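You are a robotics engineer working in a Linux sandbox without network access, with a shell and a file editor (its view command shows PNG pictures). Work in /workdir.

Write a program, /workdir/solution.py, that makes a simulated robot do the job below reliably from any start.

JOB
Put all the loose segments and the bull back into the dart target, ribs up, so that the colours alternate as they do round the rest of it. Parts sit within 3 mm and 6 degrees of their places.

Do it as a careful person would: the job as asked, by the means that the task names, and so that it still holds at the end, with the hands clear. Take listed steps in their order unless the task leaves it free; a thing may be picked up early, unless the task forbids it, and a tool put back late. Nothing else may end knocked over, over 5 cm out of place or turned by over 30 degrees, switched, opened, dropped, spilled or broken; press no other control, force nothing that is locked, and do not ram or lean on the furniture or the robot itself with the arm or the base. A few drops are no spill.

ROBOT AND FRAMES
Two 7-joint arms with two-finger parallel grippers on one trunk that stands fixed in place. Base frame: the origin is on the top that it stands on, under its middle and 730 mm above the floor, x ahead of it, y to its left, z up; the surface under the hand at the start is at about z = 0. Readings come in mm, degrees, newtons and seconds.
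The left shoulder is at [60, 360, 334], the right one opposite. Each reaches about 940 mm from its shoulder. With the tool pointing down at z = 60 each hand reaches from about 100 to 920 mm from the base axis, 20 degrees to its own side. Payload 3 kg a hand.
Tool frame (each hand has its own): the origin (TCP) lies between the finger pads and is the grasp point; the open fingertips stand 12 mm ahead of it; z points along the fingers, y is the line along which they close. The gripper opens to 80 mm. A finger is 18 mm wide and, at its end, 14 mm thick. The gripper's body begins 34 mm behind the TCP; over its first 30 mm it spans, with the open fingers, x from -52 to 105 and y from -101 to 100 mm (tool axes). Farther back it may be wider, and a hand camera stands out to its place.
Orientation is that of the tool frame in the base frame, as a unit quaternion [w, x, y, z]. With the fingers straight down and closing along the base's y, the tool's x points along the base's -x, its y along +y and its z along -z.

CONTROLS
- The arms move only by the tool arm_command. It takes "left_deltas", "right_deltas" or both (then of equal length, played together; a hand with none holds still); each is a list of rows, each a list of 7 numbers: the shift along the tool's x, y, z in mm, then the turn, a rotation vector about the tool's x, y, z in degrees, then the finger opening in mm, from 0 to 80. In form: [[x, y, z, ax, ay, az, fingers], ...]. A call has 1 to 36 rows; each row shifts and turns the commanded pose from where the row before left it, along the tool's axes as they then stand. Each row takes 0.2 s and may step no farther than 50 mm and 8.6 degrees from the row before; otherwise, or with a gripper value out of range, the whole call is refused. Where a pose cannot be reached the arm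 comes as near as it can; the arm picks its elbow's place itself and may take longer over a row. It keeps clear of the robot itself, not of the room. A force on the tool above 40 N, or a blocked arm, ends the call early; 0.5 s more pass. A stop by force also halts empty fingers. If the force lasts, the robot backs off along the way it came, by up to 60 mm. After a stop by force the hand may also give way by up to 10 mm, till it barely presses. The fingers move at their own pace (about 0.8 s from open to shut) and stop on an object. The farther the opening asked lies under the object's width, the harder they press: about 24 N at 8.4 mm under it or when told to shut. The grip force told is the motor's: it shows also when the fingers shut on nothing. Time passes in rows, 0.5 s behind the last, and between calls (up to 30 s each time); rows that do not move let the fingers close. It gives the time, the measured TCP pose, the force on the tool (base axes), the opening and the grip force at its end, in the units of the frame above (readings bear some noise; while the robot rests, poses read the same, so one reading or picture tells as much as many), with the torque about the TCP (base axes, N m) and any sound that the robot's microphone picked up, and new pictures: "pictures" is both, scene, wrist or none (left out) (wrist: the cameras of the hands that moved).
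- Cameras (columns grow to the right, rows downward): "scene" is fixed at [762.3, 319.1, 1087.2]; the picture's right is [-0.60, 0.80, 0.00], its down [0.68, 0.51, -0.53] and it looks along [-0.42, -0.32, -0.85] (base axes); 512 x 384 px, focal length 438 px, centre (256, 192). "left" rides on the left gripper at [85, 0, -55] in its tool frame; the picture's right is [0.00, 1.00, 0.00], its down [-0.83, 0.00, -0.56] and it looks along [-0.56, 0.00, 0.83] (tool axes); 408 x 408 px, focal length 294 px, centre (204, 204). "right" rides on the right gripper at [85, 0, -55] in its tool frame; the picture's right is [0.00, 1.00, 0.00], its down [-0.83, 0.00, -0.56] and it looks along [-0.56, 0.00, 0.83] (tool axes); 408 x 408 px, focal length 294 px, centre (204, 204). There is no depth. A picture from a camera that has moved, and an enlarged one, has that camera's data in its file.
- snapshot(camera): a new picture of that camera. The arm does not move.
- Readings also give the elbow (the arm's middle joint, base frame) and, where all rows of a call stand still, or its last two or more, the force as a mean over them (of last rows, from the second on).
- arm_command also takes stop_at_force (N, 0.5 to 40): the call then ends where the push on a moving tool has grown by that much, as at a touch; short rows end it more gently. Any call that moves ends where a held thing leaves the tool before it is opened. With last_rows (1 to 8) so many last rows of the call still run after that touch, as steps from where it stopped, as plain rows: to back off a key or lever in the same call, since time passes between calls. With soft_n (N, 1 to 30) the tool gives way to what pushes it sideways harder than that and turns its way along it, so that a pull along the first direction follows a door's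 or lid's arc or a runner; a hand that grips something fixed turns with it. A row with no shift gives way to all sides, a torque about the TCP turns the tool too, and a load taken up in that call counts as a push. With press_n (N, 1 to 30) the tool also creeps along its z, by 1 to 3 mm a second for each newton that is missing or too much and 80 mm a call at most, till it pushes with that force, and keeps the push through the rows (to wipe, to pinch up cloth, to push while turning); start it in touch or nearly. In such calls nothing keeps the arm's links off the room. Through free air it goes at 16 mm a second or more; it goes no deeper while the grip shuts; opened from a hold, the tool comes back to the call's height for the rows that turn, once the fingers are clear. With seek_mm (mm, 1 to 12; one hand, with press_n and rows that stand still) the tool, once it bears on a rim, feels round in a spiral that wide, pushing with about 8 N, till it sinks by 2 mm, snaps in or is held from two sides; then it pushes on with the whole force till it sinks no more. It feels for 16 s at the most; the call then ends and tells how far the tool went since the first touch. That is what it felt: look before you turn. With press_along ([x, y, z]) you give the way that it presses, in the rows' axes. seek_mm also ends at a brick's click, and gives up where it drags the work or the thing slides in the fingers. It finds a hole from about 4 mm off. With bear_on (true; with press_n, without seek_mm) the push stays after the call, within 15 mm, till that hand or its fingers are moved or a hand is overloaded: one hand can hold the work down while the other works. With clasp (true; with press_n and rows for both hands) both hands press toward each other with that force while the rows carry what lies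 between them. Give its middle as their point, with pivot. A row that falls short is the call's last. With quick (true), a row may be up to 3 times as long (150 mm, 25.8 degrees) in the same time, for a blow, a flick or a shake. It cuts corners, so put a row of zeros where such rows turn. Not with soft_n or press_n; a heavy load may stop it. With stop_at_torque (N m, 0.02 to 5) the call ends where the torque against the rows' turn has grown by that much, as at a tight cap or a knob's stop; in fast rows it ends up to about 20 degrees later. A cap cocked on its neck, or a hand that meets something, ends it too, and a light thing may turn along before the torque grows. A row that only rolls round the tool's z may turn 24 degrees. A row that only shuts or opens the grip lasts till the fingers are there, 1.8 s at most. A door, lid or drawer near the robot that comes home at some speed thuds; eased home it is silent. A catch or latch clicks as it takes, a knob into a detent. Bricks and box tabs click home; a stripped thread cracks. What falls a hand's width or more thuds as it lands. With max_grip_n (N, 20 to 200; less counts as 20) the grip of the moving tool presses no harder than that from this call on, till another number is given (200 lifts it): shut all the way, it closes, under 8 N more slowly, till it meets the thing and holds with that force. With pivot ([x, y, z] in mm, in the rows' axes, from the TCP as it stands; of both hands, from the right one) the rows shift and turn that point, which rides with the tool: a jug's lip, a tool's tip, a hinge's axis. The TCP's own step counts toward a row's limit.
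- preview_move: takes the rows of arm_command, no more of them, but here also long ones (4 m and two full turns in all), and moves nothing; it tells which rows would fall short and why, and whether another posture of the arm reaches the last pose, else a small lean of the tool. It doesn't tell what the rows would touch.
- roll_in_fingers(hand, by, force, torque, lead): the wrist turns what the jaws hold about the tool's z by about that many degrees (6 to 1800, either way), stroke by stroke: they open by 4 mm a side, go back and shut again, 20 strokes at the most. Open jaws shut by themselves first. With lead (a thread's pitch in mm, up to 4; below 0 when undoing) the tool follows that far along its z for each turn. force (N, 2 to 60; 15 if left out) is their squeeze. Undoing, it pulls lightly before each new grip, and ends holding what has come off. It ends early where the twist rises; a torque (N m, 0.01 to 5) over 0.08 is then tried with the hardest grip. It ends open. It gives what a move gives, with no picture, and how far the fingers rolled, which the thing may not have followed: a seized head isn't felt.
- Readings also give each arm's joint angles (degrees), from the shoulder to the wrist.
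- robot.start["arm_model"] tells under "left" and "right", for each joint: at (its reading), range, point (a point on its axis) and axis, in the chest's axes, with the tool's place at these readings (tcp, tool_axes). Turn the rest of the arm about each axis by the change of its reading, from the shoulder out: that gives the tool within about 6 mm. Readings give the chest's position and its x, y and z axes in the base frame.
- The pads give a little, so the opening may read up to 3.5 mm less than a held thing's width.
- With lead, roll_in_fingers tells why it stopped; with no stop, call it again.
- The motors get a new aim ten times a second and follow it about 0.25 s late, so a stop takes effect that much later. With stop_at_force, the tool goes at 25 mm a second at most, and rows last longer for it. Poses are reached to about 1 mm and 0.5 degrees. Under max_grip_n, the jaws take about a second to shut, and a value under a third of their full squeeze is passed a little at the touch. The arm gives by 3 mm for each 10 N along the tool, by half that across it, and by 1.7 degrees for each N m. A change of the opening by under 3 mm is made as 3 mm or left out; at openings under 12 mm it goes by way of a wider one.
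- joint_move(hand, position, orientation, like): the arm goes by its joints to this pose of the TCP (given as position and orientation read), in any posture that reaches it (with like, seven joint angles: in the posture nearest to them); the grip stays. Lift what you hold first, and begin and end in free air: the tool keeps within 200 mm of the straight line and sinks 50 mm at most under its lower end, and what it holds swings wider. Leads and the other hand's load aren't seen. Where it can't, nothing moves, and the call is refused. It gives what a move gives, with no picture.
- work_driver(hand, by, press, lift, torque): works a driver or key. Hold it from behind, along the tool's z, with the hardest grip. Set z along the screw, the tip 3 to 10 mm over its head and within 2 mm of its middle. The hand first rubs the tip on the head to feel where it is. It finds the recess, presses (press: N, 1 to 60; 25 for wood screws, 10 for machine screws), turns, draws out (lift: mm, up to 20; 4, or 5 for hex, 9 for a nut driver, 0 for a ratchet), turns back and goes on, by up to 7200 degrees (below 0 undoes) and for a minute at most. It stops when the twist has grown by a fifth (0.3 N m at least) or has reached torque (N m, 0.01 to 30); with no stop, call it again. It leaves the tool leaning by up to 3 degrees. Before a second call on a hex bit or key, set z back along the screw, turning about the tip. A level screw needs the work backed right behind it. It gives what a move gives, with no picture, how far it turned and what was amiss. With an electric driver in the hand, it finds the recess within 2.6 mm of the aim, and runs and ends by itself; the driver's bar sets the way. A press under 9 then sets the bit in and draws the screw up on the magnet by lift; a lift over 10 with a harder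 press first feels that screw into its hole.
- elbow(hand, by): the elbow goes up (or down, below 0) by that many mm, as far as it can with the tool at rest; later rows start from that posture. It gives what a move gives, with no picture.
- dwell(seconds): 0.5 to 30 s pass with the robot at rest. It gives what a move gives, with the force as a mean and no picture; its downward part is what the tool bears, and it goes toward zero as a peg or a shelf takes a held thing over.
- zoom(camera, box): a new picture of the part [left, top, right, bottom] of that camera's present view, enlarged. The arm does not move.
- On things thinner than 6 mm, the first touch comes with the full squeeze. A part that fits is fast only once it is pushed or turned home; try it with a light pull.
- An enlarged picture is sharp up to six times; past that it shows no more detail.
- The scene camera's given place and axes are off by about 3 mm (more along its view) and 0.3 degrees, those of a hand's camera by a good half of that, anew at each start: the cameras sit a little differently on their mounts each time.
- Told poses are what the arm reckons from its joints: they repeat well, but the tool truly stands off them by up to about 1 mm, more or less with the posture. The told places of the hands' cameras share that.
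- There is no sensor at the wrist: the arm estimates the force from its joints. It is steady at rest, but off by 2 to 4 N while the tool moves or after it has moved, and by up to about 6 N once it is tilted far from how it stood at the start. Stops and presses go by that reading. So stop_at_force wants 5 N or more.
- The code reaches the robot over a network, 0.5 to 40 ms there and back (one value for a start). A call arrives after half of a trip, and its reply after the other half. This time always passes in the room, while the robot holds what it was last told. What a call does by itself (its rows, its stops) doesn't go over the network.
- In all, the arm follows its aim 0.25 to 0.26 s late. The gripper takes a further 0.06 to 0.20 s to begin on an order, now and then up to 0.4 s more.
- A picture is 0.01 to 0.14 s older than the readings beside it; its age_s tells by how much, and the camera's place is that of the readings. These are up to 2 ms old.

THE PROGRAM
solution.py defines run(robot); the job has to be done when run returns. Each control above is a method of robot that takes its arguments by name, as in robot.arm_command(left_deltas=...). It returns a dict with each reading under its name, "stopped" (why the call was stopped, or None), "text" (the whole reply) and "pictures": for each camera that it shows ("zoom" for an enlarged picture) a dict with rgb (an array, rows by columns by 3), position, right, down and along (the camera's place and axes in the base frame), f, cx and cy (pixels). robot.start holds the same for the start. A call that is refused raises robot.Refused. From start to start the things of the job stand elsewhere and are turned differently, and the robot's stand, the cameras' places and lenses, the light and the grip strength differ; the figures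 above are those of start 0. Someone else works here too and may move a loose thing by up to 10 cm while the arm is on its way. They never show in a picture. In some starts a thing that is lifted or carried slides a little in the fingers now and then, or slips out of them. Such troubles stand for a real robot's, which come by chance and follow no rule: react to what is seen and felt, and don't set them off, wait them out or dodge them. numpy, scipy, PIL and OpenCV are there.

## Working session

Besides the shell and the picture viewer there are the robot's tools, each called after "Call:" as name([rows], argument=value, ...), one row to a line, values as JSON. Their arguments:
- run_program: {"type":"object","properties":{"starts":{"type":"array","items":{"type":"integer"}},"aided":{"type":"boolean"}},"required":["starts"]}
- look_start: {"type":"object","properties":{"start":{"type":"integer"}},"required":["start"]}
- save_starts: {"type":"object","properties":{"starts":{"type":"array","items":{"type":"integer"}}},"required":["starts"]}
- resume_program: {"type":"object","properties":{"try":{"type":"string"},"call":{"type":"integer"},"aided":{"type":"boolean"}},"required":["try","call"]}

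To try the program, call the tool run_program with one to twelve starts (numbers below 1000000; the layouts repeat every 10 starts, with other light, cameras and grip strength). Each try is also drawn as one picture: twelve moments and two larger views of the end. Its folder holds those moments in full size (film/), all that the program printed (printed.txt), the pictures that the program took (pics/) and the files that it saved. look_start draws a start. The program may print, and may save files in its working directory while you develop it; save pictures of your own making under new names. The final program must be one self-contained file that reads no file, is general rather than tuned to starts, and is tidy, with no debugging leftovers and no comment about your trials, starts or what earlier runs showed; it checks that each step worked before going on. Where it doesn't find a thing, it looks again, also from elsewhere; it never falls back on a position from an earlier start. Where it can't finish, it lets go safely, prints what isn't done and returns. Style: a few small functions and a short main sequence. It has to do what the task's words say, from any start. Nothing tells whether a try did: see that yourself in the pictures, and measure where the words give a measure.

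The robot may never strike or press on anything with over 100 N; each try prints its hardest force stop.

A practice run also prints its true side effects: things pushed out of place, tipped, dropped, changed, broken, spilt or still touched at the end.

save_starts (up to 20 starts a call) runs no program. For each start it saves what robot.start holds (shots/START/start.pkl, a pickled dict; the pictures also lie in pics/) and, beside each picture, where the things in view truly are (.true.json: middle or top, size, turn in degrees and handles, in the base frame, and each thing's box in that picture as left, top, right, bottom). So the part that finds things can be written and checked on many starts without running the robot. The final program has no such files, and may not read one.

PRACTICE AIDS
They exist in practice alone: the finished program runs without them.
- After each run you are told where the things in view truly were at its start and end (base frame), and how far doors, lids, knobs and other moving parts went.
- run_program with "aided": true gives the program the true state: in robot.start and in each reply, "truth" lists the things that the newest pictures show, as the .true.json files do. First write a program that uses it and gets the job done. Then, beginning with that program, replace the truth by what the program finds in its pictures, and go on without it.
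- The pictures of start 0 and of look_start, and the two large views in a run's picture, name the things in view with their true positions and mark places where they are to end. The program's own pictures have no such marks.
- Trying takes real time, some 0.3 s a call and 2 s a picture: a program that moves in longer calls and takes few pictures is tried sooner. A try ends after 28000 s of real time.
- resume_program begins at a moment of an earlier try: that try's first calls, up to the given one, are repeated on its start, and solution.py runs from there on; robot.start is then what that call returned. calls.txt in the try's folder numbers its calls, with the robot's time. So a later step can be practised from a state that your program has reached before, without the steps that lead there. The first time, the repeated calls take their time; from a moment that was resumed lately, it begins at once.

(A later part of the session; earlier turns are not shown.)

```bash
cd /workdir && cat src/d_* src/e_*
```

```text
# ---------------------------------------------------------------- the board and its parts

SECTOR = 18
RIM, WALL_TOP, CELL_FLOOR, BODY, RIB_TOP = 224, 22, 8, 16, 26
ROUND_WALLS = ((9.5, 1.05), (23.1, 1.6), (106, 1), (124, 1), (179, 1), (197, 1))     # radius, half the thickness


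def arc(radius, first, last, count):
    angles = np.radians(np.linspace(first, last, count))
    return radius * np.c_[np.cos(angles), np.sin(angles)]


def box(x, y):
    return np.array([(x, -y), (x, y), (-x, y), (-x, -y)], float) / 2


def at_height(outline, z):
    return np.c_[outline, np.full(len(outline), z)]


def subdivided(outline, step=2.0):
    return np.vstack([np.linspace(a, b, int(norm(b - a) / step) + 1, endpoint=False)
                      for a, b in zip(outline, np.roll(outline, -1, 0))])


def skin(outline, low, high):
    """Points 2 mm apart on a prism, each followed by its outward normal."""
    ahead, grid = np.roll(outline, -1, 0), np.mgrid[-59:60:2, -29:30:2].reshape(2, -1).T
    outward = np.cross(at_height(unit(ahead - outline), 0), [0, 0, 1])
    cap = grid[[cv2.pointPolygonTest(np.float32(outline), point, False) > 0 for point in grid.tolist()]]
    return np.vstack([np.c_[at_height((outline + ahead) / 2, z), outward] for z in range(low + 1, high, 2)]
                     + [np.c_[at_height(cap, z), at_height(0 * cap, side)] for z, side in ((low, -1), (high, 1))])


def creases(outline, low, high):
    """Short pieces of a prism's edges: each one's middle, its run, and the normals of the two faces that meet there."""
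    runs = at_height(np.roll(outline, -1, 0) - outline, 0)
    sides, up = np.cross(unit(runs), [0, 0, 1]), np.tile([0, 0, 1.0], (len(outline), 1))
    before = np.roll(sides, 1, 0)
    return np.vstack([np.c_[at_height(outline, z) + runs / 2, runs, sides, way * up] for z, way in ((0, -1), (high, 1)) if z >= low]
                     + [np.c_[at_height(outline, z), 2 * up, sides, before][angle(sides, before) > 35]
                        for z in range(low + 1, high, 2)])


class Shape:
    """A kind of part, made of upright prisms. Its origin lies under the middle of the rib, and x points outward."""

    def __init__(self, name, prisms, seat=0.0, grips=(), bore=0):
        self.name, self.seat, self.round = name, seat, not seat
        self.grips = grips or range(0, 360, 45)    # the tool's yaws at which the fingers fit between the ribs
        self.prisms = [(subdivided(outline), low, high) for outline, low, high in prisms]
        self.corners = [np.vstack([at_height(outline, low), at_height(outline, high)]) for outline, low, high in prisms]
        self.handle, self.height = prisms[-1][0], prisms[-1][2]
        points, self.creases = (np.random.default_rng(0).permutation(np.vstack([pieces(*prism) for prism in self.prisms]))
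                                for pieces in (skin, creases))
        joint = (points[:, 2] == BODY) & (abs(points[:, :2]) < self.handle.max(0)).all(1)
        self.skin, self.normals = np.hsplit(points[~joint & (norm(points[:, :2], axis=1) > bore)], 2)
        self.middle = (self.skin.min(0) + self.skin.max(0)) / 2

    def span(self, yaw):
        """How wide the rib is in this direction."""
        return np.ptp(self.handle @ arc(1, yaw, yaw, 1)[0])

    def edges(self, view, pose):
        """Points on the edges that the camera sees, the directions of these, and which points lie on the outline."""
        eye, found = moved(inv(pose), view.eye[None])[0], []
        for index, (outline, low, high) in enumerate(self.prisms):
            along = at_height(unit(np.roll(outline, -1, 0) - outline), 0)
            middles = (outline + np.roll(outline, -1, 0)) / 2
            facing = np.cross(eye - at_height(middles, 0), along)[:, 2] > 0
            sets = [(at_height(middles, z)[facing | seen], along[facing | seen], (facing != seen)[facing | seen])
                    for z, seen in ((low, eye[2] < low), (high, eye[2] > high))[index:]]
            limb = facing != np.roll(facing, 1)
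            upright = limb | facing & ((along * np.roll(along, 1, 0)).sum(1) < 0.8)
            sets += [(at_height(outline[upright], z), np.tile([0, 0, 1.0], (upright.sum(), 1)), limb[upright])
                     for z in np.arange(low + 2, high - 1, 2)]
            points, directions, outer = (np.concatenate(column) for column in zip(*sets))
            covered = np.zeros(len(points), bool)
            if len(self.prisms) > 1:
                covered = view.within(moved(pose, points), moved(pose, self.corners[1 - index]))
            hidden = covered & ((eye[2] > BODY) == (index == 0))
            found.append((points[~hidden], directions[~hidden], (outer & ~covered)[~hidden]))
        return [np.concatenate(column) for column in zip(*found)]


def segment(name, inner, outer, seat, rib, grips):
    outside, inside = (SECTOR / 2 - np.degrees(np.arcsin(1.55 / radius)) for radius in (outer, inner))
    body = np.vstack([arc(outer, -outside, outside, 7), arc(inner, inside, -inside, 5)]) - [seat, 0]
    return Shape(name, [(body, 0, BODY), (box(*rib), BODY, RIB_TOP)], seat, grips)


def cylinder(name, radius, height, bore=0):
    return Shape(name, [(arc(radius, 0, 345, 24), 0, height)], bore=bore)


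NARROW = segment("narrow segment", 25.3, 104.5, 76.5, (24, 8), (90, 270))
SHORT = segment("short ring segment", 107.5, 122.5, 115, (8, 20), (90, 270))
WIDE = segment("wide segment", 125.5, 177.5, 151.5, (24, 8), (0, 90, 180, 270))
LONG = segment("long ring segment", 180.5, 195.5, 188, (8, 20), (0, 90, 180, 270))
RING, PLUG, BLOCK = cylinder("bull ring", 20.9, 26, 11), cylinder("bull plug", 7.8, 36), cylinder("block", 17, 22)
SHAPES = {"yellow": (NARROW, WIDE), "black": (NARROW, WIDE), "green": (SHORT, LONG, RING), "red": (SHORT, LONG, PLUG)}


def wall_edges():
    """Points on both edges of the walls' tops, and directions that have the wall on their left."""
    points, directions = [], []
    for side in (1, -1):
        for radius, half in ROUND_WALLS:
            outward = at_height(arc(1, -5.5, 5.5, 1 + int(radius / 28)), 0)
            points.append(outward * (radius + side * half))
            directions.append(side * np.cross([0, 0, 1], outward))
        radii = np.r_[34:102:7, 112, 118, 130:176:7, 185, 191]
        points.append(moved(turn(z=SECTOR / 2), np.c_[radii, np.full(len(radii), -side), 0 * radii]))
        directions.append(np.tile(side * turn(z=SECTOR / 2)[:3, 0], (len(radii), 1)))
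    turns = turn(z=np.arange(0, 360, SECTOR))
    return (moved(turns, np.vstack(points)).reshape(-1, 3) + [0, 0, WALL_TOP],
            moved(turns, np.vstack(directions)).reshape(-1, 3))


def pad_edges():
    """The like for the dark pads of the wide open fingers, in the tool's frame."""
    ends = np.array([[(-8.8, 41, -5.5), (-8.8, 47.8, -5.5)], [(-7.8, 48.8, -5.5), (7.8, 48.8, -5.5)],
                     [(8.8, 49.7, -4.5), (8.8, 49.7, 8.3)], [(8.8, 48.7, 9.3), (8.8, 41, 9.3)]])
    points = np.linspace(ends[:, 0], ends[:, 1], 8).reshape(-1, 3)
    directions = np.tile(unit(ends[:, 1] - ends[:, 0]), (8, 1))
    return np.vstack([points * [1, -1, 1], points]), np.vstack([directions * [1, -1, 1], -directions]), np.ones(64, bool)


def wall_tops():
    """The corners of short pieces of the walls' tops."""
    pieces = [np.vstack([arc(radius - half, first, first + 6, 2), arc(radius + half, first, first + 6, 2)])
              for radius, half in ROUND_WALLS for first in (-9, -3, 3)]
    pieces = [at_height(piece, WALL_TOP) for piece in pieces] + [moved(turn(z=SECTOR / 2), at_height(box(174, 2) + [110, 0], WALL_TOP))]
    return moved(turn(z=np.arange(0, 360, SECTOR)), np.vstack(pieces)).reshape(-1, 4, 3)


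WALLS, WALL_TOPS, PADS = wall_edges(), wall_tops(), pad_edges()
DISC = np.vstack([at_height(arc(RIM, 0, 355, 72), z) for z in (0, WALL_TOP)])


@dataclass(eq=False)
class Thing:
    """A part or a block where it was last seen, or a cell and the part that belongs in it."""
    shape: Shape
    colour: str
    pose: np.ndarray
    score: float = 0.0                             # how clearly it was seen
    put_off: int = 0
    tries: int = 0
    failed: list = field(default_factory=list)     # the tool's axes in the grasps that didn't work

    def __str__(self):
        return f"{self.colour} {self.shape.name} at {self.pose[0, 3]:.0f}, {self.pose[1, 3]:.0f}"

    @property
    def middle(self):
        return moved(self.pose, self.shape.middle[None])[0]

    @property
    def stands(self):
        """Whether it's upright on the table."""
        return self.pose[2, 2] > 0.999 and self.pose[2, 3] < 1

    def like(self, other):
        return self.shape is other.shape and self.colour == other.colour


class Relief:
    """How high the board and the things stand over each square mm of the table, with a margin round them."""

    def __init__(self, board, things, margin):
        heights, self.margin = np.zeros((ROOM[1] - ROOM[0])[::-1], np.uint8), margin
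        floor = at_height(arc(ROUND_WALLS[-1][0], 0, 355, 72), CELL_FLOOR)
        for face in [DISC[72:], floor, *WALL_TOPS]:
            cv2.fillConvexPoly(heights, np.int32(16 * (moved(board, face)[:, :2] - ROOM[0])), face[0, 2], shift=4)
        points = np.vstack([moved(thing.pose, thing.shape.skin) for thing in things])
        np.maximum.at(heights, self.index(points), points[:, 2].clip(0).round().astype(np.uint8))
        heights = cv2.morphologyEx(heights, cv2.MORPH_CLOSE, np.ones((3, 3)))
        self.heights = cv2.dilate(heights, cv2.getStructuringElement(cv2.MORPH_ELLIPSE, (2 * margin + 1,) * 2))

    @staticmethod
    def index(points):
        return tuple(np.clip(points[..., k] - ROOM[0, k] + 0.5, 0, ROOM[1, k] - ROOM[0, k] - 1).astype(int) for k in (1, 0))

    def room(self, poses, points):
        """At each pose the height of each point over what stands there."""
        points = moved(poses, points)
        return points[..., 2] - self.heights[self.index(points)]

    def admits(self, tools, opening):
        return (self.room(tools, UNDERSIDE) > self.margin - 1).all(-1) & (self.room(tools, finger_points(opening)) > 0.5).all(-1)


# ---------------------------------------------------------------- seeing

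STEPS = np.array([shift(*step) for step in 0.1 * np.eye(3)] + [turn(*step) for step in 0.1 * np.eye(3)])


def sample(image, pixels):
    return cv2.remap(image, pixels.astype(np.float32), None, cv2.INTER_CUBIC)


def slopes(image):
    smooth = cv2.GaussianBlur(np.sqrt(image + 4), (0, 0), 0.6)
    return [np.gradient(smooth, axis=axis) for axis in (1, 0)]


class View:
    """A picture with its camera. `free` marks the pixels that the robot doesn't cover."""

    def __init__(self, picture):
        camera = shift(*picture["position"])
        camera[:3, :3] = Rotation.from_matrix([picture["right"], picture["down"], picture["along"]]).as_matrix().T
        self.place(camera)
        self.f, self.centre = picture["f"], np.array([picture["cx"], picture["cy"]]) - 0.5
        rgb = picture["rgb"].astype(np.float32)
        grey = (rgb.max(2) < 1.6 * rgb.min(2)) & (rgb.sum(2) >= np.median(rgb.sum(2)))
        white = np.median(rgb[grey], 0) + 1 if grey.any() else np.ones(3, np.float32)
        self.rgb = rgb * (white.mean() / white)
        self.free = np.ones(rgb.shape[:2], np.uint8)
        self.slopes, self.pale_slopes = slopes(self.rgb), slopes(self.rgb.min(2))
        self.tints = self.find_tints()

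    def place(self, camera):
        self.camera, self.eye, self.axes = camera, camera[:3, 3], camera[:3, :3].T

    def find_tints(self):
        """How much each pixel looks like each colour: about 1 on such a part, 0 on the table."""
        smooth = cv2.GaussianBlur(self.rgb, (0, 0), 0.7)
        red, green, blue = np.moveaxis(smooth / (smooth.sum(2, keepdims=True) + 50), 2, 0)
        tints = {"red": (red - green - 1.5 * abs(green - blue)) / 0.18,
                 "green": (np.minimum(green - red, 3 * (green - blue) + 0.06) - 0.02) / 0.08,
                 "yellow": (green - blue - abs(red - green) - 0.04) / 0.07,
                 "wood": np.minimum(np.minimum(red - green, green - blue), 0.26 - abs(green - blue)) / 0.08}
        coloured = cv2.dilate(np.max([tints[colour] for colour in ("red", "green", "yellow")], 0), np.ones((3, 3)))
        light = smooth.mean(2) + 8
        size = int(np.clip(90 * self.f / self.eye[2], 31, 201))
        dark = np.log(cv2.morphologyEx(light, cv2.MORPH_CLOSE, np.ones((size, size))) / light)
        black = np.clip((dark - 0.35) / 0.6, 0, 1.6) * np.clip(2.5 - 2 * coloured, 0, 1)
        return {colour: np.clip(tint, 0, 1) for colour, tint in tints.items()} | {"black": black}

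    def depth(self, points):
        return (points - self.eye) @ self.axes[2]

    def project(self, points):
        local = (points - self.eye) @ self.axes.T
        return self.centre + self.f * local[..., :2] / np.maximum(local[..., 2:], 1)

    def ground(self, pixel, z):
        """The point at height z that a pixel shows."""
        ray = np.r_[(pixel - self.centre) / self.f, 1] @ self.axes
        return self.eye + ray * (z - self.eye[2]) / min(ray[2], -1e-3)

    def paint(self, image, points, value, corner=(0, 0), grow=0):
        """Fills the part of an image that the hull of these points covers."""
        hull = cv2.convexHull(np.clip(16 * (self.project(points) - corner), -1e5, 1e5).astype(np.int32))
        cv2.fillConvexPoly(image, hull, value, shift=4)
        if grow:
            cv2.polylines(image, [hull], True, value, 2 * grow, shift=4)
        return image

    def lookup(self, image, points):
        """What an image holds where the points show; 0 outside it."""
        pixels = np.clip(self.project(points) + 1.5, 0, np.add(image.shape[::-1], 1)).astype(int)
        return np.pad(image, 1)[pixels[..., 1], pixels[..., 0]]

    def within(self, points, hull):
        return self.lookup(self.paint(np.zeros_like(self.free), hull, 1, grow=1), points) > 0

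    def hide_fingers(self, tool, width):
        for side in (-1, 1):
            for rings in (((9.5, 9, 0.5, 15), (-6, 9, 0.5, 15)), ((-5, 9, 8, 16), (-45, 12, 12, 32))):
                corners = [(x, side * (width / 2 + y), z) for z, half, *ys in rings for x in (-half, half) for y in ys]
                self.paint(self.free, moved(tool, np.array(corners)), 0, grow=2)

    def hide_balls(self, balls):
        for ball, depth in zip(balls, self.depth(balls[:, :3])):
            if depth > ball[3] + 30:
                rim = arc(ball[3], 0, 330, 12) @ np.linalg.svd((ball[:3] - self.eye)[None])[2][1:]
                self.paint(self.free, ball[:3] + rim, 0)


def fit(view, edges, pose, spread, reach, signed=False):
    """Moves a model till its edges lie on those in the picture. Gives its pose and the share of its outline found.

    spread says how far the pose may be off along and about each of its axes, and reach how far to look, in mm.
    Signed edges have something pale on their left.
    """
    first, prior, score = pose, np.diag(1 / np.square(spread)), 0.0
< truncated lines 290-291 >
...(max(reach * scale, 2), 1.5, 7):
        points, directions, outer = edges(view, pose)
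        pixels = view.project(moved(pose, points))
        along = view.project(moved(pose, points + directions)) - pixels
        seen = (view.lookup(view.free, moved(pose, points)) > 0) & (norm(along, axis=1) > 0.2 * scale)
        if (seen & outer).sum() < 10:
            return pose, 0.0
        points, outer, pixels, across = points[seen], outer[seen], pixels[seen], unit(along[seen]) @ [[0, -1], [1, 0]]
        offsets = np.linspace(-span, span, 31)
        lines = pixels[:, None] + offsets[:, None] * across[:, None]
        du, dv = (np.atleast_3d(sample(image, lines)) for image in (view.pale_slopes if signed else view.slopes))
        change = du * across[:, :1, None] + dv * across[:, 1:, None]
        strength = np.clip(change[..., 0], 0, None) if signed else norm(change, axis=2)
        best = (strength * np.exp(-0.3 * (offsets / span) ** 2)).argmax(1)
        peak = strength[np.arange(len(best)), best]
        weight = np.clip(peak / 0.5, 0, 1) ** 2 * (best > 0) * (best < 30) * np.where(outer, 1, 0.4)
        rates = ((view.project(moved(pose @ STEPS, points)) - pixels) * across).sum(2).T / 0.1
        drift, step = inv(first) @ pose, np.zeros(6)
        for _ in range(6):
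            close = 1 / (1 + ((offsets[best] - rates @ step) / max(span / 3, 0.6)) ** 2)
            weighted = rates.T * weight * close
            step = np.linalg.solve(weighted @ rates + prior,
                                   weighted @ offsets[best] - prior @ np.r_[drift[:3, 3], turn_of(drift)])
        pose, score = pose @ shift(*step[:3]) @ turn(*step[3:]), (weight * close)[outer].mean()
    return pose, score


def rough_board(view):
    """The pose of the board, with x along a yellow sector, from the ten-fold pattern of its colours."""
    step = 3.0
    x, y = np.meshgrid(np.arange(-100, 900, step), np.arange(-900, 900, step), indexing="ij")
    pixels = view.project(np.stack([x, y, np.full_like(x, WALL_TOP)], -1))
    u, v = np.meshgrid(*[np.arange(-66, 67) * step] * 2, indexing="ij")
    radius, wave = np.hypot(u, v), np.exp(10j * np.arctan2(v, u))
    single = (abs(radius - 70) < 34) | (abs(radius - WIDE.seat) < 26)
    ring = (abs(radius - SHORT.seat) < 8) | (abs(radius - LONG.seat) < 8)
    match = (fftconvolve(sample(view.tints["yellow"], pixels), wave * single, "same")
             + fftconvolve(sample(view.tints["green"] - view.tints["red"], pixels), wave * ring, "same"))
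    best = np.unravel_index(abs(match).argmax(), match.shape)
    return standing(x[best], y[best], 0, np.angle(match[best], deg=True) / 10), abs(match[best])


def fit_board(view, pose, reach):
    """Fits the walls' edges, but for those on the camera's side, which the parts in front of them cover."""
    rays = moved(inv(pose), view.eye[None]) - WALLS[0]
    bare = np.cross(rays, WALLS[1])[:, 2] < 0.3 * rays[:, 2]
    edges = WALLS[0][bare], WALLS[1][bare], bare[bare]
    return fit(view, lambda *_: edges, pose, (5, 5, 3, 0.5, 0.5, 2), reach, signed=True)


def best_match(view, colour, shape, poses, reach):
    """Of these poses the one whose silhouette matches the colour best, shifted by up to `reach`, and how well."""
    middles = moved(poses, shape.middle[None])[:, 0]
    scale = view.f / view.depth(middles[0])
    shrink, slack = min(1, 1 / scale), int(reach * scale) + 1
    half = int((norm(shape.corners[0] - shape.middle, axis=1).max() + 9) * scale)
    corner = np.round(view.project(middles[0])) - half
    window = np.stack(np.meshgrid(*[np.arange(-slack, 2 * half + slack)] * 2), -1) + corner

    def outlines(image):
        image = cv2.resize(image.astype(np.float32), None, fx=shrink, fy=shrink, interpolation=cv2.INTER_AREA)
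        return cv2.GaussianBlur(image, (0, 0), 1) - 0.9 * cv2.GaussianBlur(image, (0, 0), 4)

    free = sample(view.free, window)
    patch, best = outlines(sample(view.tints[colour], window) * free), (-1.0, poses[0])
    for pose, middle in zip(poses, middles):
        silhouette = np.zeros((2 * half, 2 * half), np.uint8)
        for corners in shape.corners:
            view.paint(silhouette, moved(pose, corners), 1, corner)
        silhouette *= free[slack:-slack, slack:-slack]
        _, score, _, at = cv2.minMaxLoc(cv2.matchTemplate(patch, outlines(silhouette), cv2.TM_CCORR_NORMED))
        if score > best[0] and silhouette.any():
            found = view.ground(view.project(middle) + np.array(at) / shrink - slack, middle[2])
            best = score, shift(*found - middle) @ pose
    return best


def contrast(view, colour, shape, pose):
    """How much more a part's silhouette shows of its colour than the band round it."""
    zones, scale = np.zeros_like(view.free), view.f / view.depth(pose[:3, 3])
    for zone, grow in ((1, int(4 * scale) + 2), (2, 0)):
        for corners in shape.corners:
            view.paint(zones, moved(pose, corners), zone, grow=grow)
    band, inside = (view.tints[colour][zones * view.free == zone] for zone in (1, 2))
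    return (inside.mean() - band.mean()) / max(inside.mean(), 1) if len(band) and len(inside) else 0.0


def grounded(view, shape, pose):
    """The pose on the table in which a part shows at the same place in the picture."""
    middle = view.ground(view.project(moved(pose, shape.middle[None])[0]), shape.middle[2])
    return standing(*middle, heading(pose)) @ shift(*-shape.middle)


def identify(view, colour, pixel):
    """The part on the table that explains the blob at this pixel best."""
    guesses, parts = [], []
    for shape in SHAPES[colour]:
        x, y, _ = view.ground(pixel, shape.middle[2])
        for yaws in [[0]] if shape.round else np.arange(0, 360, 10).reshape(6, -1):
            poses = np.array([standing(x, y, 0, yaw) @ shift(*-shape.middle[:2]) for yaw in yaws])
            guesses.append((*best_match(view, colour, shape, poses, 12), shape))
    best = max(guess[0] for guess in guesses)
    for match, pose, shape in guesses:
        if match > max(0.9 * best, 0.5):
            pose, found = fit(view, shape.edges, pose, (2, 2, 1, 0.3, 0.3, 5), 2)
            match = best_match(view, colour, shape, pose[None], 1)[0]
            score = match ** 2 * np.sqrt(found) * contrast(view, colour, shape, pose)
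            parts.append(Thing(shape, colour, grounded(view, shape, pose), score))
    return max(parts, key=lambda part: part.score, default=None)


def refit(view, part):
    """Corrects the pose of a standing part by its edges, which glare doesn't hide, and tells whether it's there."""
    shape, middle = part.shape, shift(*part.shape.middle)
    guesses = part.pose @ middle @ turn(z=[0] if shape.round else [0, 90, 180, 270]) @ inv(middle)
    pose, found = max((fit(view, shape.edges, guess, (3, 3, 1, 0.3, 0.3, 8), reach) for guess in guesses for reach in (3, 7)),
                      key=lambda result: result[1])
    if found > 0.5:
        part.pose = grounded(view, shape, pose)
    return found > 0.5


def blobs(view, image, z, cut=None):
    """The middles of the patches in an image that are about as large as a part and don't reach into `cut`."""
    patches = cv2.morphologyEx((image > 0.5) * view.free, cv2.MORPH_OPEN, np.ones((3, 3)))
    count, labels, stats, middles = cv2.connectedComponentsWithStats(patches)
    for label in set(range(1, count)) - set([] if cut is None else labels[cut]):
        depth = view.depth(view.ground(middles[label], z))
        if depth < 800 and 100 < stats[label, cv2.CC_STAT_AREA] * (depth / view.f) ** 2 < 6000:
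            yield middles[label]


def things_on_table(view, board):
    """The loose parts that a view shows standing whole, and the blocks round the board."""
    cut = cv2.erode(view.free, np.ones((3, 3)), borderValue=0) == 0
    view = copy(view)
    view.free = view.paint(view.free.copy(), moved(board, DISC), 0, grow=2)
    blocks = [Thing(BLOCK, "wood", shift(*view.ground(pixel, 18)[:2]), 1) for pixel in blobs(view, view.tints["wood"], 18, cut)]
    parts = [identify(view, colour, pixel) for colour in SHAPES for pixel in blobs(view, view.tints[colour], 13, cut)]
    return ([block for block in blocks if apart(block.pose, board) < RIM + 25]
            + [part for part in parts if part and part.score > 0.25 and apart(part.pose, board) > RIM + 3])


def sectors(board):
    """The cells of each sector from the inside out, and last those of the bull."""
    floor = board @ shift(z=CELL_FLOOR)
    return [[Thing(shape, colour, floor @ turn(z=number * SECTOR) @ shift(shape.seat))
             for shape, colour in zip((NARROW, SHORT, WIDE, LONG), 2 * (("yellow", "green"), ("black", "red"))[number % 2])]
            for number in range(360 // SECTOR)] + [[Thing(RING, "green", floor), Thing(PLUG, "red", floor)]]


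def looks_empty(view, cell):
    points = cell.shape.corners[0] * [0.8, 0.8, 0] + [0, 0, BODY]
    return view.lookup(view.tints[cell.colour], moved(cell.pose, points)).mean() < 0.3


def evidence(view, colour, board, things):
    """For each pixel, whether a part of that colour lies over what is known: 1 yes, -1 no, 0 can't be told."""
    known = copy(view)
    seen, found = fit_board(view, board, 5)
    if found > 0.3:
        known.place(board @ inv(seen) @ view.camera)
    names = ["pale", *SHAPES, "wood"]
    expected = known.paint(np.zeros_like(view.free), moved(board, DISC), names.index("black"), grow=1)
    for wall in moved(board, WALL_TOPS):
        known.paint(expected, wall, 0)
    prisms = [(moved(thing.pose, corners), thing) for thing in things for corners in thing.shape.corners]
    for corners, thing in sorted(prisms, key=lambda prism: (prism[0][:, 2].max().round(), -known.depth(prism[0][0]))):
        loose = apart(thing.pose, board) > RIM
        corners[:, 2] = np.maximum(corners[:, 2], 0 if loose else WALL_TOP)
        if known.depth(corners).min() > 30:
            known.paint(expected, corners, names.index(thing.colour), grow=(5 if loose else 1) * (thing.colour == colour))
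    tint = view.tints[colour]
    if colour == "black":                          # under glare a black part shows by hiding the colours behind it
        coloured = np.max([view.tints[name] for name in SHAPES if name != colour], 0)
        tint = np.where((expected > 0) & (expected <= len(SHAPES)), 1 - np.minimum(2 * coloured, 1), np.minimum(tint, 1))
    return (2 * tint - 1) * (expected != names.index(colour)) * view.free


def grain(view):
    """The direction of the edge at each pixel, as the cosine and sine of twice its angle; less where it's faint."""
    du, dv = view.slopes
    uu, vv, uv = ((a * b).sum(2) for a, b in ((du, du), (dv, dv), (du, dv)))
    return np.dstack([vv - uu, -2 * uv]) * (view.free / (uu + vv + 0.05))[..., None]


def support(view, maps, shape, poses, count):
    """For each pose the evidence in the part's silhouette, in square mm, and the length of its edges that shows."""
    lens = np.c_[view.f * np.eye(3, 2), [*view.centre, 1]]
    cameras = np.float32(lens @ (inv(view.camera) @ poses)[:, :3])

    def pixels(points):
        u, v, depth = np.swapaxes(cameras @ np.float32(np.c_[points, np.ones(len(points))]).T, 0, 1)
        return np.array([u / depth, v / depth])

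    toward = unit(moved(inv(poses), view.eye[None])[:, 0] - shape.middle)
    skin, (middles, runs, one, other) = shape.skin[:count], np.hsplit(shape.creases[:count], 4)
    tint = np.minimum(cv2.remap(maps[0], *pixels(skin), cv2.INTER_NEAREST), shape.round | (skin[:, 2] <= BODY))
    fill = 4 * len(shape.skin) * (tint * np.maximum(toward @ shape.normals[:count].T, 0)).mean(1)
    du, dv = pixels(middles + runs) - (at := pixels(middles))
    cosine, sine = np.moveaxis(cv2.remap(maps[1], *at, cv2.INTER_LINEAR), 2, 0)
    seen = np.maximum(toward @ one.T, toward @ other.T) > 0
    seen &= shape.round | (middles[:, 2] <= BODY) | (toward[:, 2:] > -0.15)
    along = (cosine * (du * du - dv * dv) + sine * 2 * du * dv) / (np.hypot(du, dv) + 1e-3)
    return fill, len(shape.creases) * (seen * along).mean(1) * view.depth(poses[0, :3, 3]) / view.f


def in_hand(view, image, shape, tool, held):
    """The pose of a held part in the tool's frame. It may have slid between the pads, most likely downward."""
    down, aside, tilt = np.mgrid[-3:10, -5:6, -8:9].reshape(3, -1)
    poses = shift(z=-down) @ tool @ shift(aside, 0, 6) @ turn(y=3 * tilt) @ shift(z=-6) @ held
    maps = [cv2.GaussianBlur(np.float32(each), (0, 0), 1.4) for each in (image, grain(view))]
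    fill, edges = support(view, maps, shape, poses, 400)
    best = np.argmax((fill + 25 * edges) * (1 - 0.02 * abs(down) - 0.05 * np.hypot(aside, tilt)))
    pose, found = fit(view, shape.edges, poses[best], (0.7, 0.7, 0.7, 0.7, 0.7, 1.4), 1.4)
    if found < 0.25:
        raise Trouble("the part isn't seen in the fingers")
    return inv(tool) @ pose


def locate(views, images, relief, shape, point):
    """The pose near a point in which a part explains the views best, however it lies, and the share of evidence for it.

    Many guesses are jiggled and turned over, less and less, and the worse ones drop out.
    """
    grains = [grain(view) for view in views]
    pivot = shift(*-shape.corners[0].mean(0) * [0, 0, 1] - shape.middle * [1, 1, 0])

    def blurred(sigma):
        return [(view, [cv2.GaussianBlur(np.float32(image), (0, 0), sigma * view.f / view.depth(point))
                        for image in (tint, edges * (1 + sigma / 2))]) for view, tint, edges in zip(views, images, grains)]

    def merit(poses, spread):
        count = 80 if spread > 2 else 200
        fill, edges = np.mean([support(*seen, shape, poses, count) for seen in blurred(0.2 + spread / 3)], 0)
        room = relief.room(poses, (shape.skin - 1.5 * shape.normals)[:count])
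        sunk, afloat = len(shape.skin) * np.clip(-room, 0, 4).mean(1), np.clip(room.min(1) - 3.5, 0, None)
        return fill + 10 * edges - sunk - 10 * afloat

    grid = np.mgrid[-60:61:3, -60:61:3, 8:50:3].reshape(3, -1).T + [*point[:2], 0]
    votes = sum(view.lookup(maps[0], grid) for view, maps in blurred(6))
    poses = shift(*RANDOM.choice(grid[np.argsort(-votes)[:150]], 4000).T)
    poses[:, :3, :3] = Rotation.random(len(poses), RANDOM).as_matrix()
    for spread in np.geomspace(7, 0.3, 18):
        steps = RANDOM.normal(0, spread, (6, int(2 * (4000 / len(poses)) ** 0.7) + 1, len(poses)))
        steps[3:] *= 2.5
        steps[:, :2], steps[3, 1] = 0, 180
        trials = (shift(*steps[:3]) @ poses @ turn(*steps[3:])).reshape(-1, 4, 4)
        merits = merit(trials @ pivot, spread)
        best = merits.reshape(-1, len(poses)).argmax(0) * len(poses) + np.arange(len(poses))
        poses = trials[best[np.argsort(-merits[best])[:max(int(0.7 * len(poses)), 20)]]]
    agreed, telling = (np.mean([support(view, (kind(tint), edges), shape, poses[:1] @ pivot, 9999)[0]
                                for view, (tint, edges) in blurred(0.3)]) for kind in (np.copy, abs))
    return poses[0] @ pivot, agreed / (telling + 30)
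```

```bash
cd /workdir && cat src/f_* src/g_*
```

```text
# ---------------------------------------------------------------- planning

LIFT = 48                                          # a part is carried this far over where it stands
UP = shift(z=LIFT)
LEANS = (0, 13, 26, -13, -21)
FAIR = 10                                          # a move that costs more is a tight or a shaky one


@dataclass
class Grasp:
    """A way to hold a part. Its poses are the tool's, in the frame of the part or of the place that it goes to."""
    take: np.ndarray                               # before the fingers shut
    hold: np.ndarray                               # once they have centred the part
    put: np.ndarray
    width: float
    opening: float
    cost: float


@dataclass
class Move:
    """A part's way to a cell, or to a spot on the table from which it can be taken to one."""
    cost: float
    arm: Arm
    part: Thing
    grasp: Grasp
    goal: Thing
    postures: tuple                                # over the part and over the goal


def top_grasps(shape):
    """The grasps by the top that fit between the ribs on the board, with the fingertips just clear of the body."""
    grasps = []
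    for yaw in shape.grips:
        for lean in LEANS:
            corner, width = 9 * np.sign(lean), shape.span(yaw + 90)
            tool = (turn(z=yaw) @ shift(corner * (abs(lean) / 45 - 1), 0, shape.height - 9) @ pointing_down(0, lean)
                    @ shift(corner, 0, -12))
            grasps.append(Grasp(tool, tool, tool, width, width + 12, abs(lean) / 13))
    return grasps


def pinch(shape, tools):
    """Where on the tool's y the two pads meet a part, the lesser of their areas on it, and how askew they are."""
    x, y, z = np.moveaxis(moved(np.float32(inv(tools)), np.float32(shape.skin[:700])), 2, 0)
    between, facing = (abs(x) < 9) & (z < 11), np.float32(tools[:, :3, 1] @ shape.normals[:700].T)
    ends = [np.where(between, side * y, -99).max(1) for side in (1, -1)]
    areas = [(between & (z > -6) & (side * y > end[:, None] - 3) & (side * facing > 0.9)).mean(1)
             for side, end in zip((1, -1), ends)]
    axis = abs(tools[:, :3, 1])
    square = np.maximum(axis[:, 2], norm(axis[:, :2], axis=1)) if shape.round else axis.max(1)
    return -ends[1], ends[0], 4 * len(shape.skin) * np.minimum(*areas), np.degrees(np.arccos(square.clip(0, 1)))


def righting(shape, holds):
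    """For each hold, how the tool stands in the frame of a spot to leave the part as upright as it can, and the cost."""
    tools = pointing_down(0, np.arange(-42, 65, 4))
    ups = tools[:, 2, :3] @ np.swapaxes(holds[:, :3, :3], 1, 2)
    rest = (ups @ holds[:, :3, 3:])[..., 0] - (ups @ shape.skin[:100].T).min(-1)
    least = np.maximum(3 - moved(tools, UNDERSIDE)[..., 2].min(-1), 1 - moved(tools, FINGERS)[..., 2].min(-1))
    height = np.maximum(rest, least)
    tilt = np.degrees(np.arccos(np.clip(abs(ups[..., 2]) if shape.round else ups[..., 2], -1, 1)))
    cost = tilt / 4 + (height - rest) / 2 + angle(tools[:, 2, :3], np.array([0, 0, -1])) / 26
    best = np.arange(len(holds)), cost.argmin(1)
    parts = tools[best[1]] @ inv(holds)
    return inv(standing(*parts[:, :2, 3].T, -height[best], heading(parts))) @ tools[best[1]], cost[best]


def rate(part, relief, robot, tools):
    """The fields of the grasps with these poses of the tool, and by how much each is short of room."""
    takes = inv(part.pose) @ tools
    low, high, area, askew = pinch(part.shape, takes)
    aside, opening = (low + high) / 2, 2 * np.maximum(high, -low).clip(0) + 3 * relief.margin
    holds = takes @ shift(y=aside.clip(-40, 40))
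    balls = np.concatenate([hand_balls(lift @ tools, opening) for lift in (shift(), UP)], 1)
    room, (puts, cost) = gap(balls, robot), righting(part.shape, holds)
    cost += (120 / (area + 1) + askew / 3 + norm((part.pose @ holds)[:, :2, 3] - part.middle[:2], axis=1) / 12
             + abs(aside) / 5 + abs(tools[:, 2, 0]) * 2 + abs(tools[:, 2, 1]) * 8)
    lacks = [-room - RESERVE, (20 - area) / 4, opening - 80, relief.margin - 1 - relief.room(tools, UNDERSIDE).min(1),
             0.5 - relief.room(tools, finger_points(opening)).min(1)]
    return (takes, holds, puts, high - low, opening, cost), crowding(room), np.clip(lacks, 0, None).sum(0)


def any_grasps(part, relief, feet):
    """For each turn and lean of the tool a good grasp of a part, however it lies, found by jiggling the tool."""
    robot = np.vstack([feet + [0, 0, 0, FROM_ARMS], POLE + [0, 0, 0, FROM_POLE]])
    robot = robot[np.argsort(norm(robot[:, :3] - part.middle, axis=1) - robot[:, 3])[:14]]
    seeds = np.array([(heading(part.pose) + yaw, lean, 0, *part.middle + [0, 0, 12])
                      for yaw in range(0, 360, 30) for lean in range(-38, 60, 12)])
    settings, leeway = seeds, np.array([15, 8, 25, 40, 40, 40])

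    def rated(settings):
        yaw, lean, roll, *place = settings.T
        return rate(part, relief, robot, shift(*place) @ pointing_down(yaw, lean) @ turn(x=roll))

    for spread in np.geomspace(8, 0.5, 60 // relief.margin):
        steps = RANDOM.normal(0, spread, (20, *seeds.shape)) * (RANDOM.random((20, *seeds.shape)) < 0.5)
        trials = np.clip(np.vstack([[settings], settings + steps]), seeds - leeway, seeds + leeway).reshape(-1, 6)
        fields, crowded, lack = rated(trials)
        best = (fields[-1].clip(0, 60) + crowded.clip(0, 11) + 6 * lack + 3 * (lack > 0)).reshape(-1, len(seeds)).argmin(0)
        settings = trials[best * len(seeds) + np.arange(len(seeds))]
    fields, _, lack = rated(settings)
    return [Grasp(*row) for row, short in zip(zip(*fields), lack) if not short]


def reach(arm, things, grasps, tool, relief=None):
    """For each thing and grasp the strain of the arm to "take" or to "put" there, and its posture over the thing."""
    tools = np.array([thing.pose for thing in things])[:, None] @ [getattr(grasp, tool) for grasp in grasps]
    opening = np.tile([grasp.opening if tool == "take" else grasp.width + 7 for grasp in grasps], (len(things), 1))
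    free = norm(tools[..., :2, 3] - arm.shoulder[:2], axis=-1) < 900
    if relief:
        free &= relief.admits(tools, opening)
    strain, q = np.full(free.shape, np.inf), np.zeros((*free.shape, 7))
    if free.any():
        strain[free], q[free] = arm.postures(tools[free], opening[free], LIFT)
    return strain, q


def cheapest(moves):
    return min((move for move in moves if move and np.isfinite(move.cost)), key=lambda move: move.cost, default=None)


def arm_move(arm, part, grasps, goals, reliefs, onward=0):
    """An arm's easiest move of a part to one of the goals. `onward` says how hard it is to go on from each."""
    strain, above = reach(arm, [part], grasps, "take", reliefs[0])
    strain = strain[0] + [grasp.cost + FAIR * sum(norm(axes - (part.pose @ grasp.take)[:3, :3]) < 0.4 for axes in part.failed)
                          for grasp in grasps]
    usable = [index for index in np.argsort(strain)[:8 if reliefs[1] else None] if np.isfinite(strain[index])]
    if not usable:
        return None
    more, q = reach(arm, goals, [grasps[index] for index in usable], "put", reliefs[1])
    total = strain[usable] + (more.T + onward).T
    goal, best = np.unravel_index(total.argmin(), total.shape)
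    return Move(total[goal, best], arm, part, grasps[usable[best]], goals[goal], (above[0, usable[best]], q[goal, best]))


def direct_move(arms, part, cells, relief):
    return cheapest(arm_move(arm, part, top_grasps(part.shape), cells, (relief, None)) for arm in arms)


def relay_move(arms, part, cells, reliefs, spots):
    """A move, with any grasp, to a spot from which one of the arms can take the part to a cell."""
    shape, tops = part.shape, top_grasps(part.shape)
    spots = [Thing(shape, part.colour, pose) for spot in spots for pose in standing(*spot, 0, np.arange(0, 360, 30))
             if reliefs[1].room(pose, shape.skin * [1.2, 1.2, 1]).min() >= 0]
    onward = np.full(len(spots), np.inf)
    for arm in arms:
        last = reach(arm, cells, tops, "put")[0].min(0) + [grasp.cost for grasp in tops]
        best = [index for index in np.argsort(last)[:4] if np.isfinite(last[index])]
        if best and spots:
            first = reach(arm, spots, [tops[index] for index in best], "take", reliefs[1])[0]
            onward = np.minimum(onward, (first + last[best]).min(1))
    onward += [(apart(spot.pose, part.pose) + apart(spot.pose, cells[0].pose)) / 300 for spot in spots]
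    good = np.flatnonzero(np.isfinite(onward))
    grasps = any_grasps(part, reliefs[0], np.vstack([arm.foot for arm in arms]))
    return cheapest(arm_move(arm, part, grasps, [spots[index] for index in good], reliefs, onward[good])
                    for arm in arms if grasps and len(good))


# ---------------------------------------------------------------- the job

LOOKOUTS = np.array([(x, side * y, 0) for side in (1, -1) for x, y in ((150, 580), (460, 540), (460, 170), (150, 150))])
ALL_ROUND = ((0, 0, 200), (120, 0, 150), (0, 120, 150), (-120, 0, 150), (0, -120, 150))
ORDER = (WIDE, NARROW, LONG, RING, SHORT, PLUG)     # large cells are filled first, so that nothing can fall into them


class Job:
    """What is known of the board, its cells and the loose things, and the steps that fill the cells."""

    def __init__(self, robot):
        self.robot, self.arms = robot, (Arm(robot, "left"), Arm(robot, "right"))
        self.arms[0].other, self.arms[1].other = self.arms[::-1]
        self.board, self.last = None, None
        self.cells, self.filled, self.fixed, self.things, self.spots = [], [], [], [], []

    def park(self):
        for arm in sorted(self.arms, key=lambda arm: abs(arm.pose[1, 3])):
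            arm.park()

    def known(self, but=None):
        return [thing for thing in self.fixed + self.filled + self.things if thing is not but]

    def book(self, part):
        """Counts a cell as filled if the part is in it."""
        for cell in [cell for cell in self.cells if cell.like(part) and norm(cell.middle - part.middle) < 2]:
            self.cells.remove(cell)
            self.filled.append(cell)
            self.things = [thing for thing in self.things if thing is not part]

    # ---- finding things

    def peer(self, point, offset):
        """A picture of a point by whichever arm gets there, or None."""
        for arm in self.arms[::1 if point[1] > 0 else -1]:
            with suppress(Trouble):
                return arm.peer(point, offset)
        return None

    def find_board(self):
        guess = rough_board(View(self.robot.snapshot(camera="scene")["pictures"]["scene"]))[0]
        for point in [guess[:3, 3], *LOOKOUTS]:
            for _ in range(2):
                view = self.peer(point, (0, 0, 470))
                pose, strength = rough_board(view) if view else (None, 0)
                if strength < 1500:
                    break
                if apart(pose, shift(*point)) < 30:
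                    pose, found = fit_board(view, pose, 4)
                    if found > 0.3:
                        self.board = standing(*pose[:2, 3], 0, heading(pose))
                        return self.read_board(view)
                point = pose[:3, 3]
        raise Trouble("the target wasn't found")

    def read_board(self, view):
        """An empty cell looks black, so a black one is taken to be empty along with the coloured ones of its sector."""
        for sector in sectors(self.board):
            bare = all(looks_empty(view, cell) for cell in sector if cell.colour in ("red", "green"))
            for cell in sector:
                empty = bare and (cell.colour == "black" or looks_empty(view, cell))
                (self.cells if empty else self.fixed).append(cell)
        self.observe(view)

    def observe(self, view):
        """Adds what a view shows on the table to what is known; of two sightings the clearer one counts."""
        for seen in things_on_table(view, self.board) if view else []:
            known = [thing for thing in self.things if thing.colour == seen.colour and norm(thing.middle - seen.middle) < 22]
            if not known:
                self.things.append(seen)
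            elif seen.score > known[0].score:
                known[0].shape, known[0].pose, known[0].score = seen.shape, seen.pose, seen.score

    def wanted(self):
        """The known parts that fit an empty cell."""
        return [thing for thing in self.things if any(map(thing.like, self.cells)) and thing.tries < 12]

    def missing(self):
        """The parts that empty cells need and that aren't among the known things."""
        return [Thing(cell.shape, cell.colour, cell.pose) for index, cell in enumerate(self.cells)
                if sum(map(cell.like, self.cells[:index + 1])) > sum(map(cell.like, self.things))]

    def survey(self):
        for x, y in ((0, 0), (70, 90), (70, -90)):
            for point in LOOKOUTS + [x, y, 0] if self.missing() else []:
                self.observe(self.peer(point, (x, y, 430)))

    def inspect(self, part, point):
        """Looks at a place from all round. If the part is there, it's added to the known things."""
        views = [view for view in (self.peer(point, offset) for offset in ALL_ROUND) if view]
        images = [evidence(view, part.colour, self.board, self.known()) for view in views]
        pose, score = locate(views, images, Relief(self.board, self.known(), 0), part.shape, point) if len(views) > 1 else (None, 0)
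        if score < 0.35:
            return False
        part.pose, part.score = pose, np.inf
        x, y, z = part.middle - [0, 0, part.shape.middle[2]]
        level = abs(pose[2, 2]) if part.shape.round else pose[2, 2]
        if z < 4 and level > 0.95:
            part.pose = standing(x, y, 0, heading(pose)) @ shift(*-part.shape.middle[:2])
        self.things.append(part)
        if level > 0.998:
            self.book(part)
        return True

    def search(self, part):
        """Looks for a part, however it lies: first near where it was, then everywhere."""
        self.things, last, tried = [thing for thing in self.things if thing is not part], np.r_[part.middle[:2], 22], []
        for point in [last, self.board[:3, 3], *LOOKOUTS]:
            view = self.peer(point, (0, 0, 330 if point is last else 450))
            pixels = blobs(view, evidence(view, part.colour, self.board, self.known()), 22) if view else []
            leads = sorted((view.ground(pixel, 22) for pixel in pixels), key=lambda lead: norm(lead - point))
            for lead in [lead for lead in leads if norm(lead - point) < 130][:1] + [last] if point is last else leads[:3]:
                if all(norm(lead - other) > 35 for other in tried):
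                    tried.append(lead)
                    if self.inspect(part, lead):
                        return
        print(f"the {part.colour} {part.shape.name} wasn't found")

    def check_board(self):
        view = self.peer(self.board[:3, 3], (0, 0, 430))
        for cell in [cell for cell in self.filled if view and cell.colour != "black" and looks_empty(view, cell)]:
            self.filled.remove(cell)
            self.cells.append(cell)

    # ---- choosing the next move

    def plan(self, part, margin):
        turns = range(0, 360, 45) if part.shape.round else [0]
        cells = [Thing(cell.shape, cell.colour, cell.pose @ turn(z=yaw)) for cell in self.cells if cell.like(part) for yaw in turns]
        reliefs = Relief(self.board, self.known(), margin), Relief(self.board, self.known(but=part), 4)
        move = direct_move(self.arms, part, cells, reliefs[0]) if part.stands else None
        if move and move.cost < FAIR:
            return move
        spots = [spot for spot in self.spots + [part.middle[:2]] if norm(spot - self.board[:2, 3]) > RIM + 50
                 and all(norm(spot - thing.middle[:2]) > 65 for thing in self.known(but=part))]
        return cheapest([move, relay_move(self.arms, part, cells, reliefs, spots)])

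    def next_move(self):
        """Stays with the part in hand. Awkward ones are put off, since the others may make room for them."""
        def urgency(part):
            from_robot = norm(part.middle - [0, np.clip(part.middle[1], -360, 360), 0])
            return part is not self.last, part.put_off, ORDER.index(part.shape), -from_robot

        for part in 2 * sorted(self.wanted(), key=urgency):
            move = self.plan(part, 4) or self.plan(part, 2)
            if move and (move.cost < FAIR or part.put_off or not part.stands):
                self.last, part.tries = part, part.tries + 1
                return move
            part.put_off += 1
        return None

    # ---- the steps of a move

    def approach(self, move):
        """Brings the hand over the part, looks at it, and tells whether the move still suits it."""
        arm, part, grasp, planned = move.arm, move.part, move.grasp, move.part.pose
        arm.grip(80 if arm.clearance(move.postures[0], 80, arm.other.body(PARKED))[0] > 0 else grasp.opening)
        arm.travel(move.postures[0], UP @ planned @ grasp.take)
        if part.stands and not refit(arm.view(), part) and np.isfinite(part.score):
            self.search(part)
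            return False
        turned = norm(turn_of(inv(planned) @ part.pose))
        if turned < 3 and apart(planned, part.pose) < 1.5:
            return True
        return turned < 15 and np.isfinite(reach(arm, [part], [grasp], "take", Relief(self.board, self.known(), 1))[0]).all()

    def pick(self, move):
        arm, part, grasp = move.arm, move.part, move.grasp
        goal = part.pose @ grasp.take
        if not arm.slide(UP @ goal, grasp.opening):
            raise Trouble("the hand doesn't get over the part")
        arm.touch(goal)
        if norm(arm.pose[:3, 3] - goal[:3, 3]) > 4:
            raise Trouble("the fingers don't get down to the part")
        arm.grip(0)
        if not max(4, grasp.width - 12) < arm.width < grasp.width + 6:
            raise Trouble("the fingers don't hold the part")
        if not part.stands and not arm.touch(shift(z=9) @ arm.aim):
            raise Trouble("what the fingers hold doesn't come loose")
        arm.load = moved(inv(grasp.hold), np.vstack(part.shape.corners))
        self.things.remove(part)
        if part.stands:
            self.spots.append(part.middle[:2])
        if not arm.slide(UP @ goal):
            raise Trouble("the part wasn't lifted")

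    def look_at_held(self, arm, part, held):
        """The part's pose in the tool's frame, and a view of what lies beyond it."""
        view = arm.view()
        held = in_hand(view, evidence(view, part.colour, self.board, self.known()), part.shape, arm.pose, held)
        for corners in part.shape.corners:
            view.paint(view.free, moved(arm.pose @ held, corners), 0, grow=5)
        return held, view

    def insert(self, move):
        """Lowers the held part into its cell, as the hand's camera sees the two, and gives that place."""
        arm = move.arm
        held, _ = self.look_at_held(arm, move.part, inv(move.grasp.hold))
        arm.travel(move.postures[1], UP @ move.goal.pose @ move.grasp.put)
        for _ in range(2):
            held, view = self.look_at_held(arm, move.part, held)
            board, found = fit_board(view, self.board, 6)
            place = board @ inv(self.board) @ move.goal.pose
            goal = place @ inv(held)
            if found < 0.25 or not arm.slide(shift(z=30) @ goal):
                raise Trouble("the part can't be set over its cell")
            arm.touch(goal)
            if 2 < arm.pose[2, 3] - goal[2, 3] < BODY + 3:
                arm.seek()
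            if arm.pose[2, 3] - goal[2, 3] < 4:
                return standing(*place[:2, 3], CELL_FLOOR, heading(place))
            arm.slide(shift(z=goal[2, 3] + LIFT - arm.pose[2, 3]) @ arm.pose)
        raise Trouble("the part doesn't go into its cell")

    def tamp(self, move, place):
        """Lets go of a part in its cell and presses on it with shut fingers, to feel whether it's home."""
        arm, on_top = move.arm, shift(z=9) @ place @ move.grasp.put
        move.part.pose = move.goal.pose
        arm.release(18)
        arm.slide(shift(z=9) @ on_top)
        arm.grip(0)
        arm.touch(shift(z=-6) @ on_top)
        if abs(arm.pose[2, 3] - on_top[2, 3]) > 2.2:
            raise Trouble("the part isn't home")
        arm.slide(shift(z=LIFT - 9) @ on_top)
        self.book(move.part)

    def set_down(self, move):
        arm, part, goal = move.arm, move.part, move.goal.pose @ move.grasp.put
        arm.travel(move.postures[1], UP @ goal)
        arm.touch(shift(z=-3) @ goal)
        if norm(arm.pose[:3, 3] - goal[:3, 3]) > 15:
            raise Trouble("the part doesn't get down to the table")
        arm.release(LIFT)
        stood, part.pose, part.score = part.stands, move.goal.pose, 0
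        self.things.append(part)
        if not stood:
            self.search(part)

    def recover(self, move):
        """Takes a part that is still held back to where it lay, frees the hand, and looks where the part is now."""
        arm, part = move.arm, move.part
        with suppress(Trouble):
            if len(arm.load) and arm.width > 4:
                arm.slide(shift(z=max(0, LIFT - moved(arm.pose, arm.load)[:, 2].min())) @ arm.pose)
                arm.travel(move.postures[0], UP @ part.pose @ move.grasp.take)
        with suppress(Trouble):
            if len(arm.load) and arm.width > 4:
                arm.touch(shift(z=-3 - moved(arm.pose, arm.load)[:, 2].min()) @ arm.pose)
        if len(arm.load):
            part.pose = arm.pose @ inv(move.grasp.hold)
        arm.release(np.clip(110 - arm.pose[2, 3], 0, 80))
        self.search(part)

    def fill_cells(self):
        while move := self.next_move():
            axes = (move.part.pose @ move.grasp.take)[:3, :3]
            try:
                if self.approach(move):
                    self.pick(move)
                    if apart(move.goal.pose, self.board) > RIM:
                        self.set_down(move)
                    else:
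                        self.tamp(move, self.insert(move))
            except Trouble as trouble:
                print(f"{move.part}: {trouble}")
                move.part.failed.append(axes)
                self.recover(move)


def run(robot):
    job = Job(robot)
    try:
        job.park()
        job.find_board()
        job.survey()
        for _ in range(3):
            job.fill_cells()
            job.check_board()
            if not job.cells:
                break
            for part in job.wanted() + job.missing():
                job.search(part)
        job.park()
    except Trouble as trouble:
        print(trouble)
    for cell in job.cells:
        print("not done:", cell)
```

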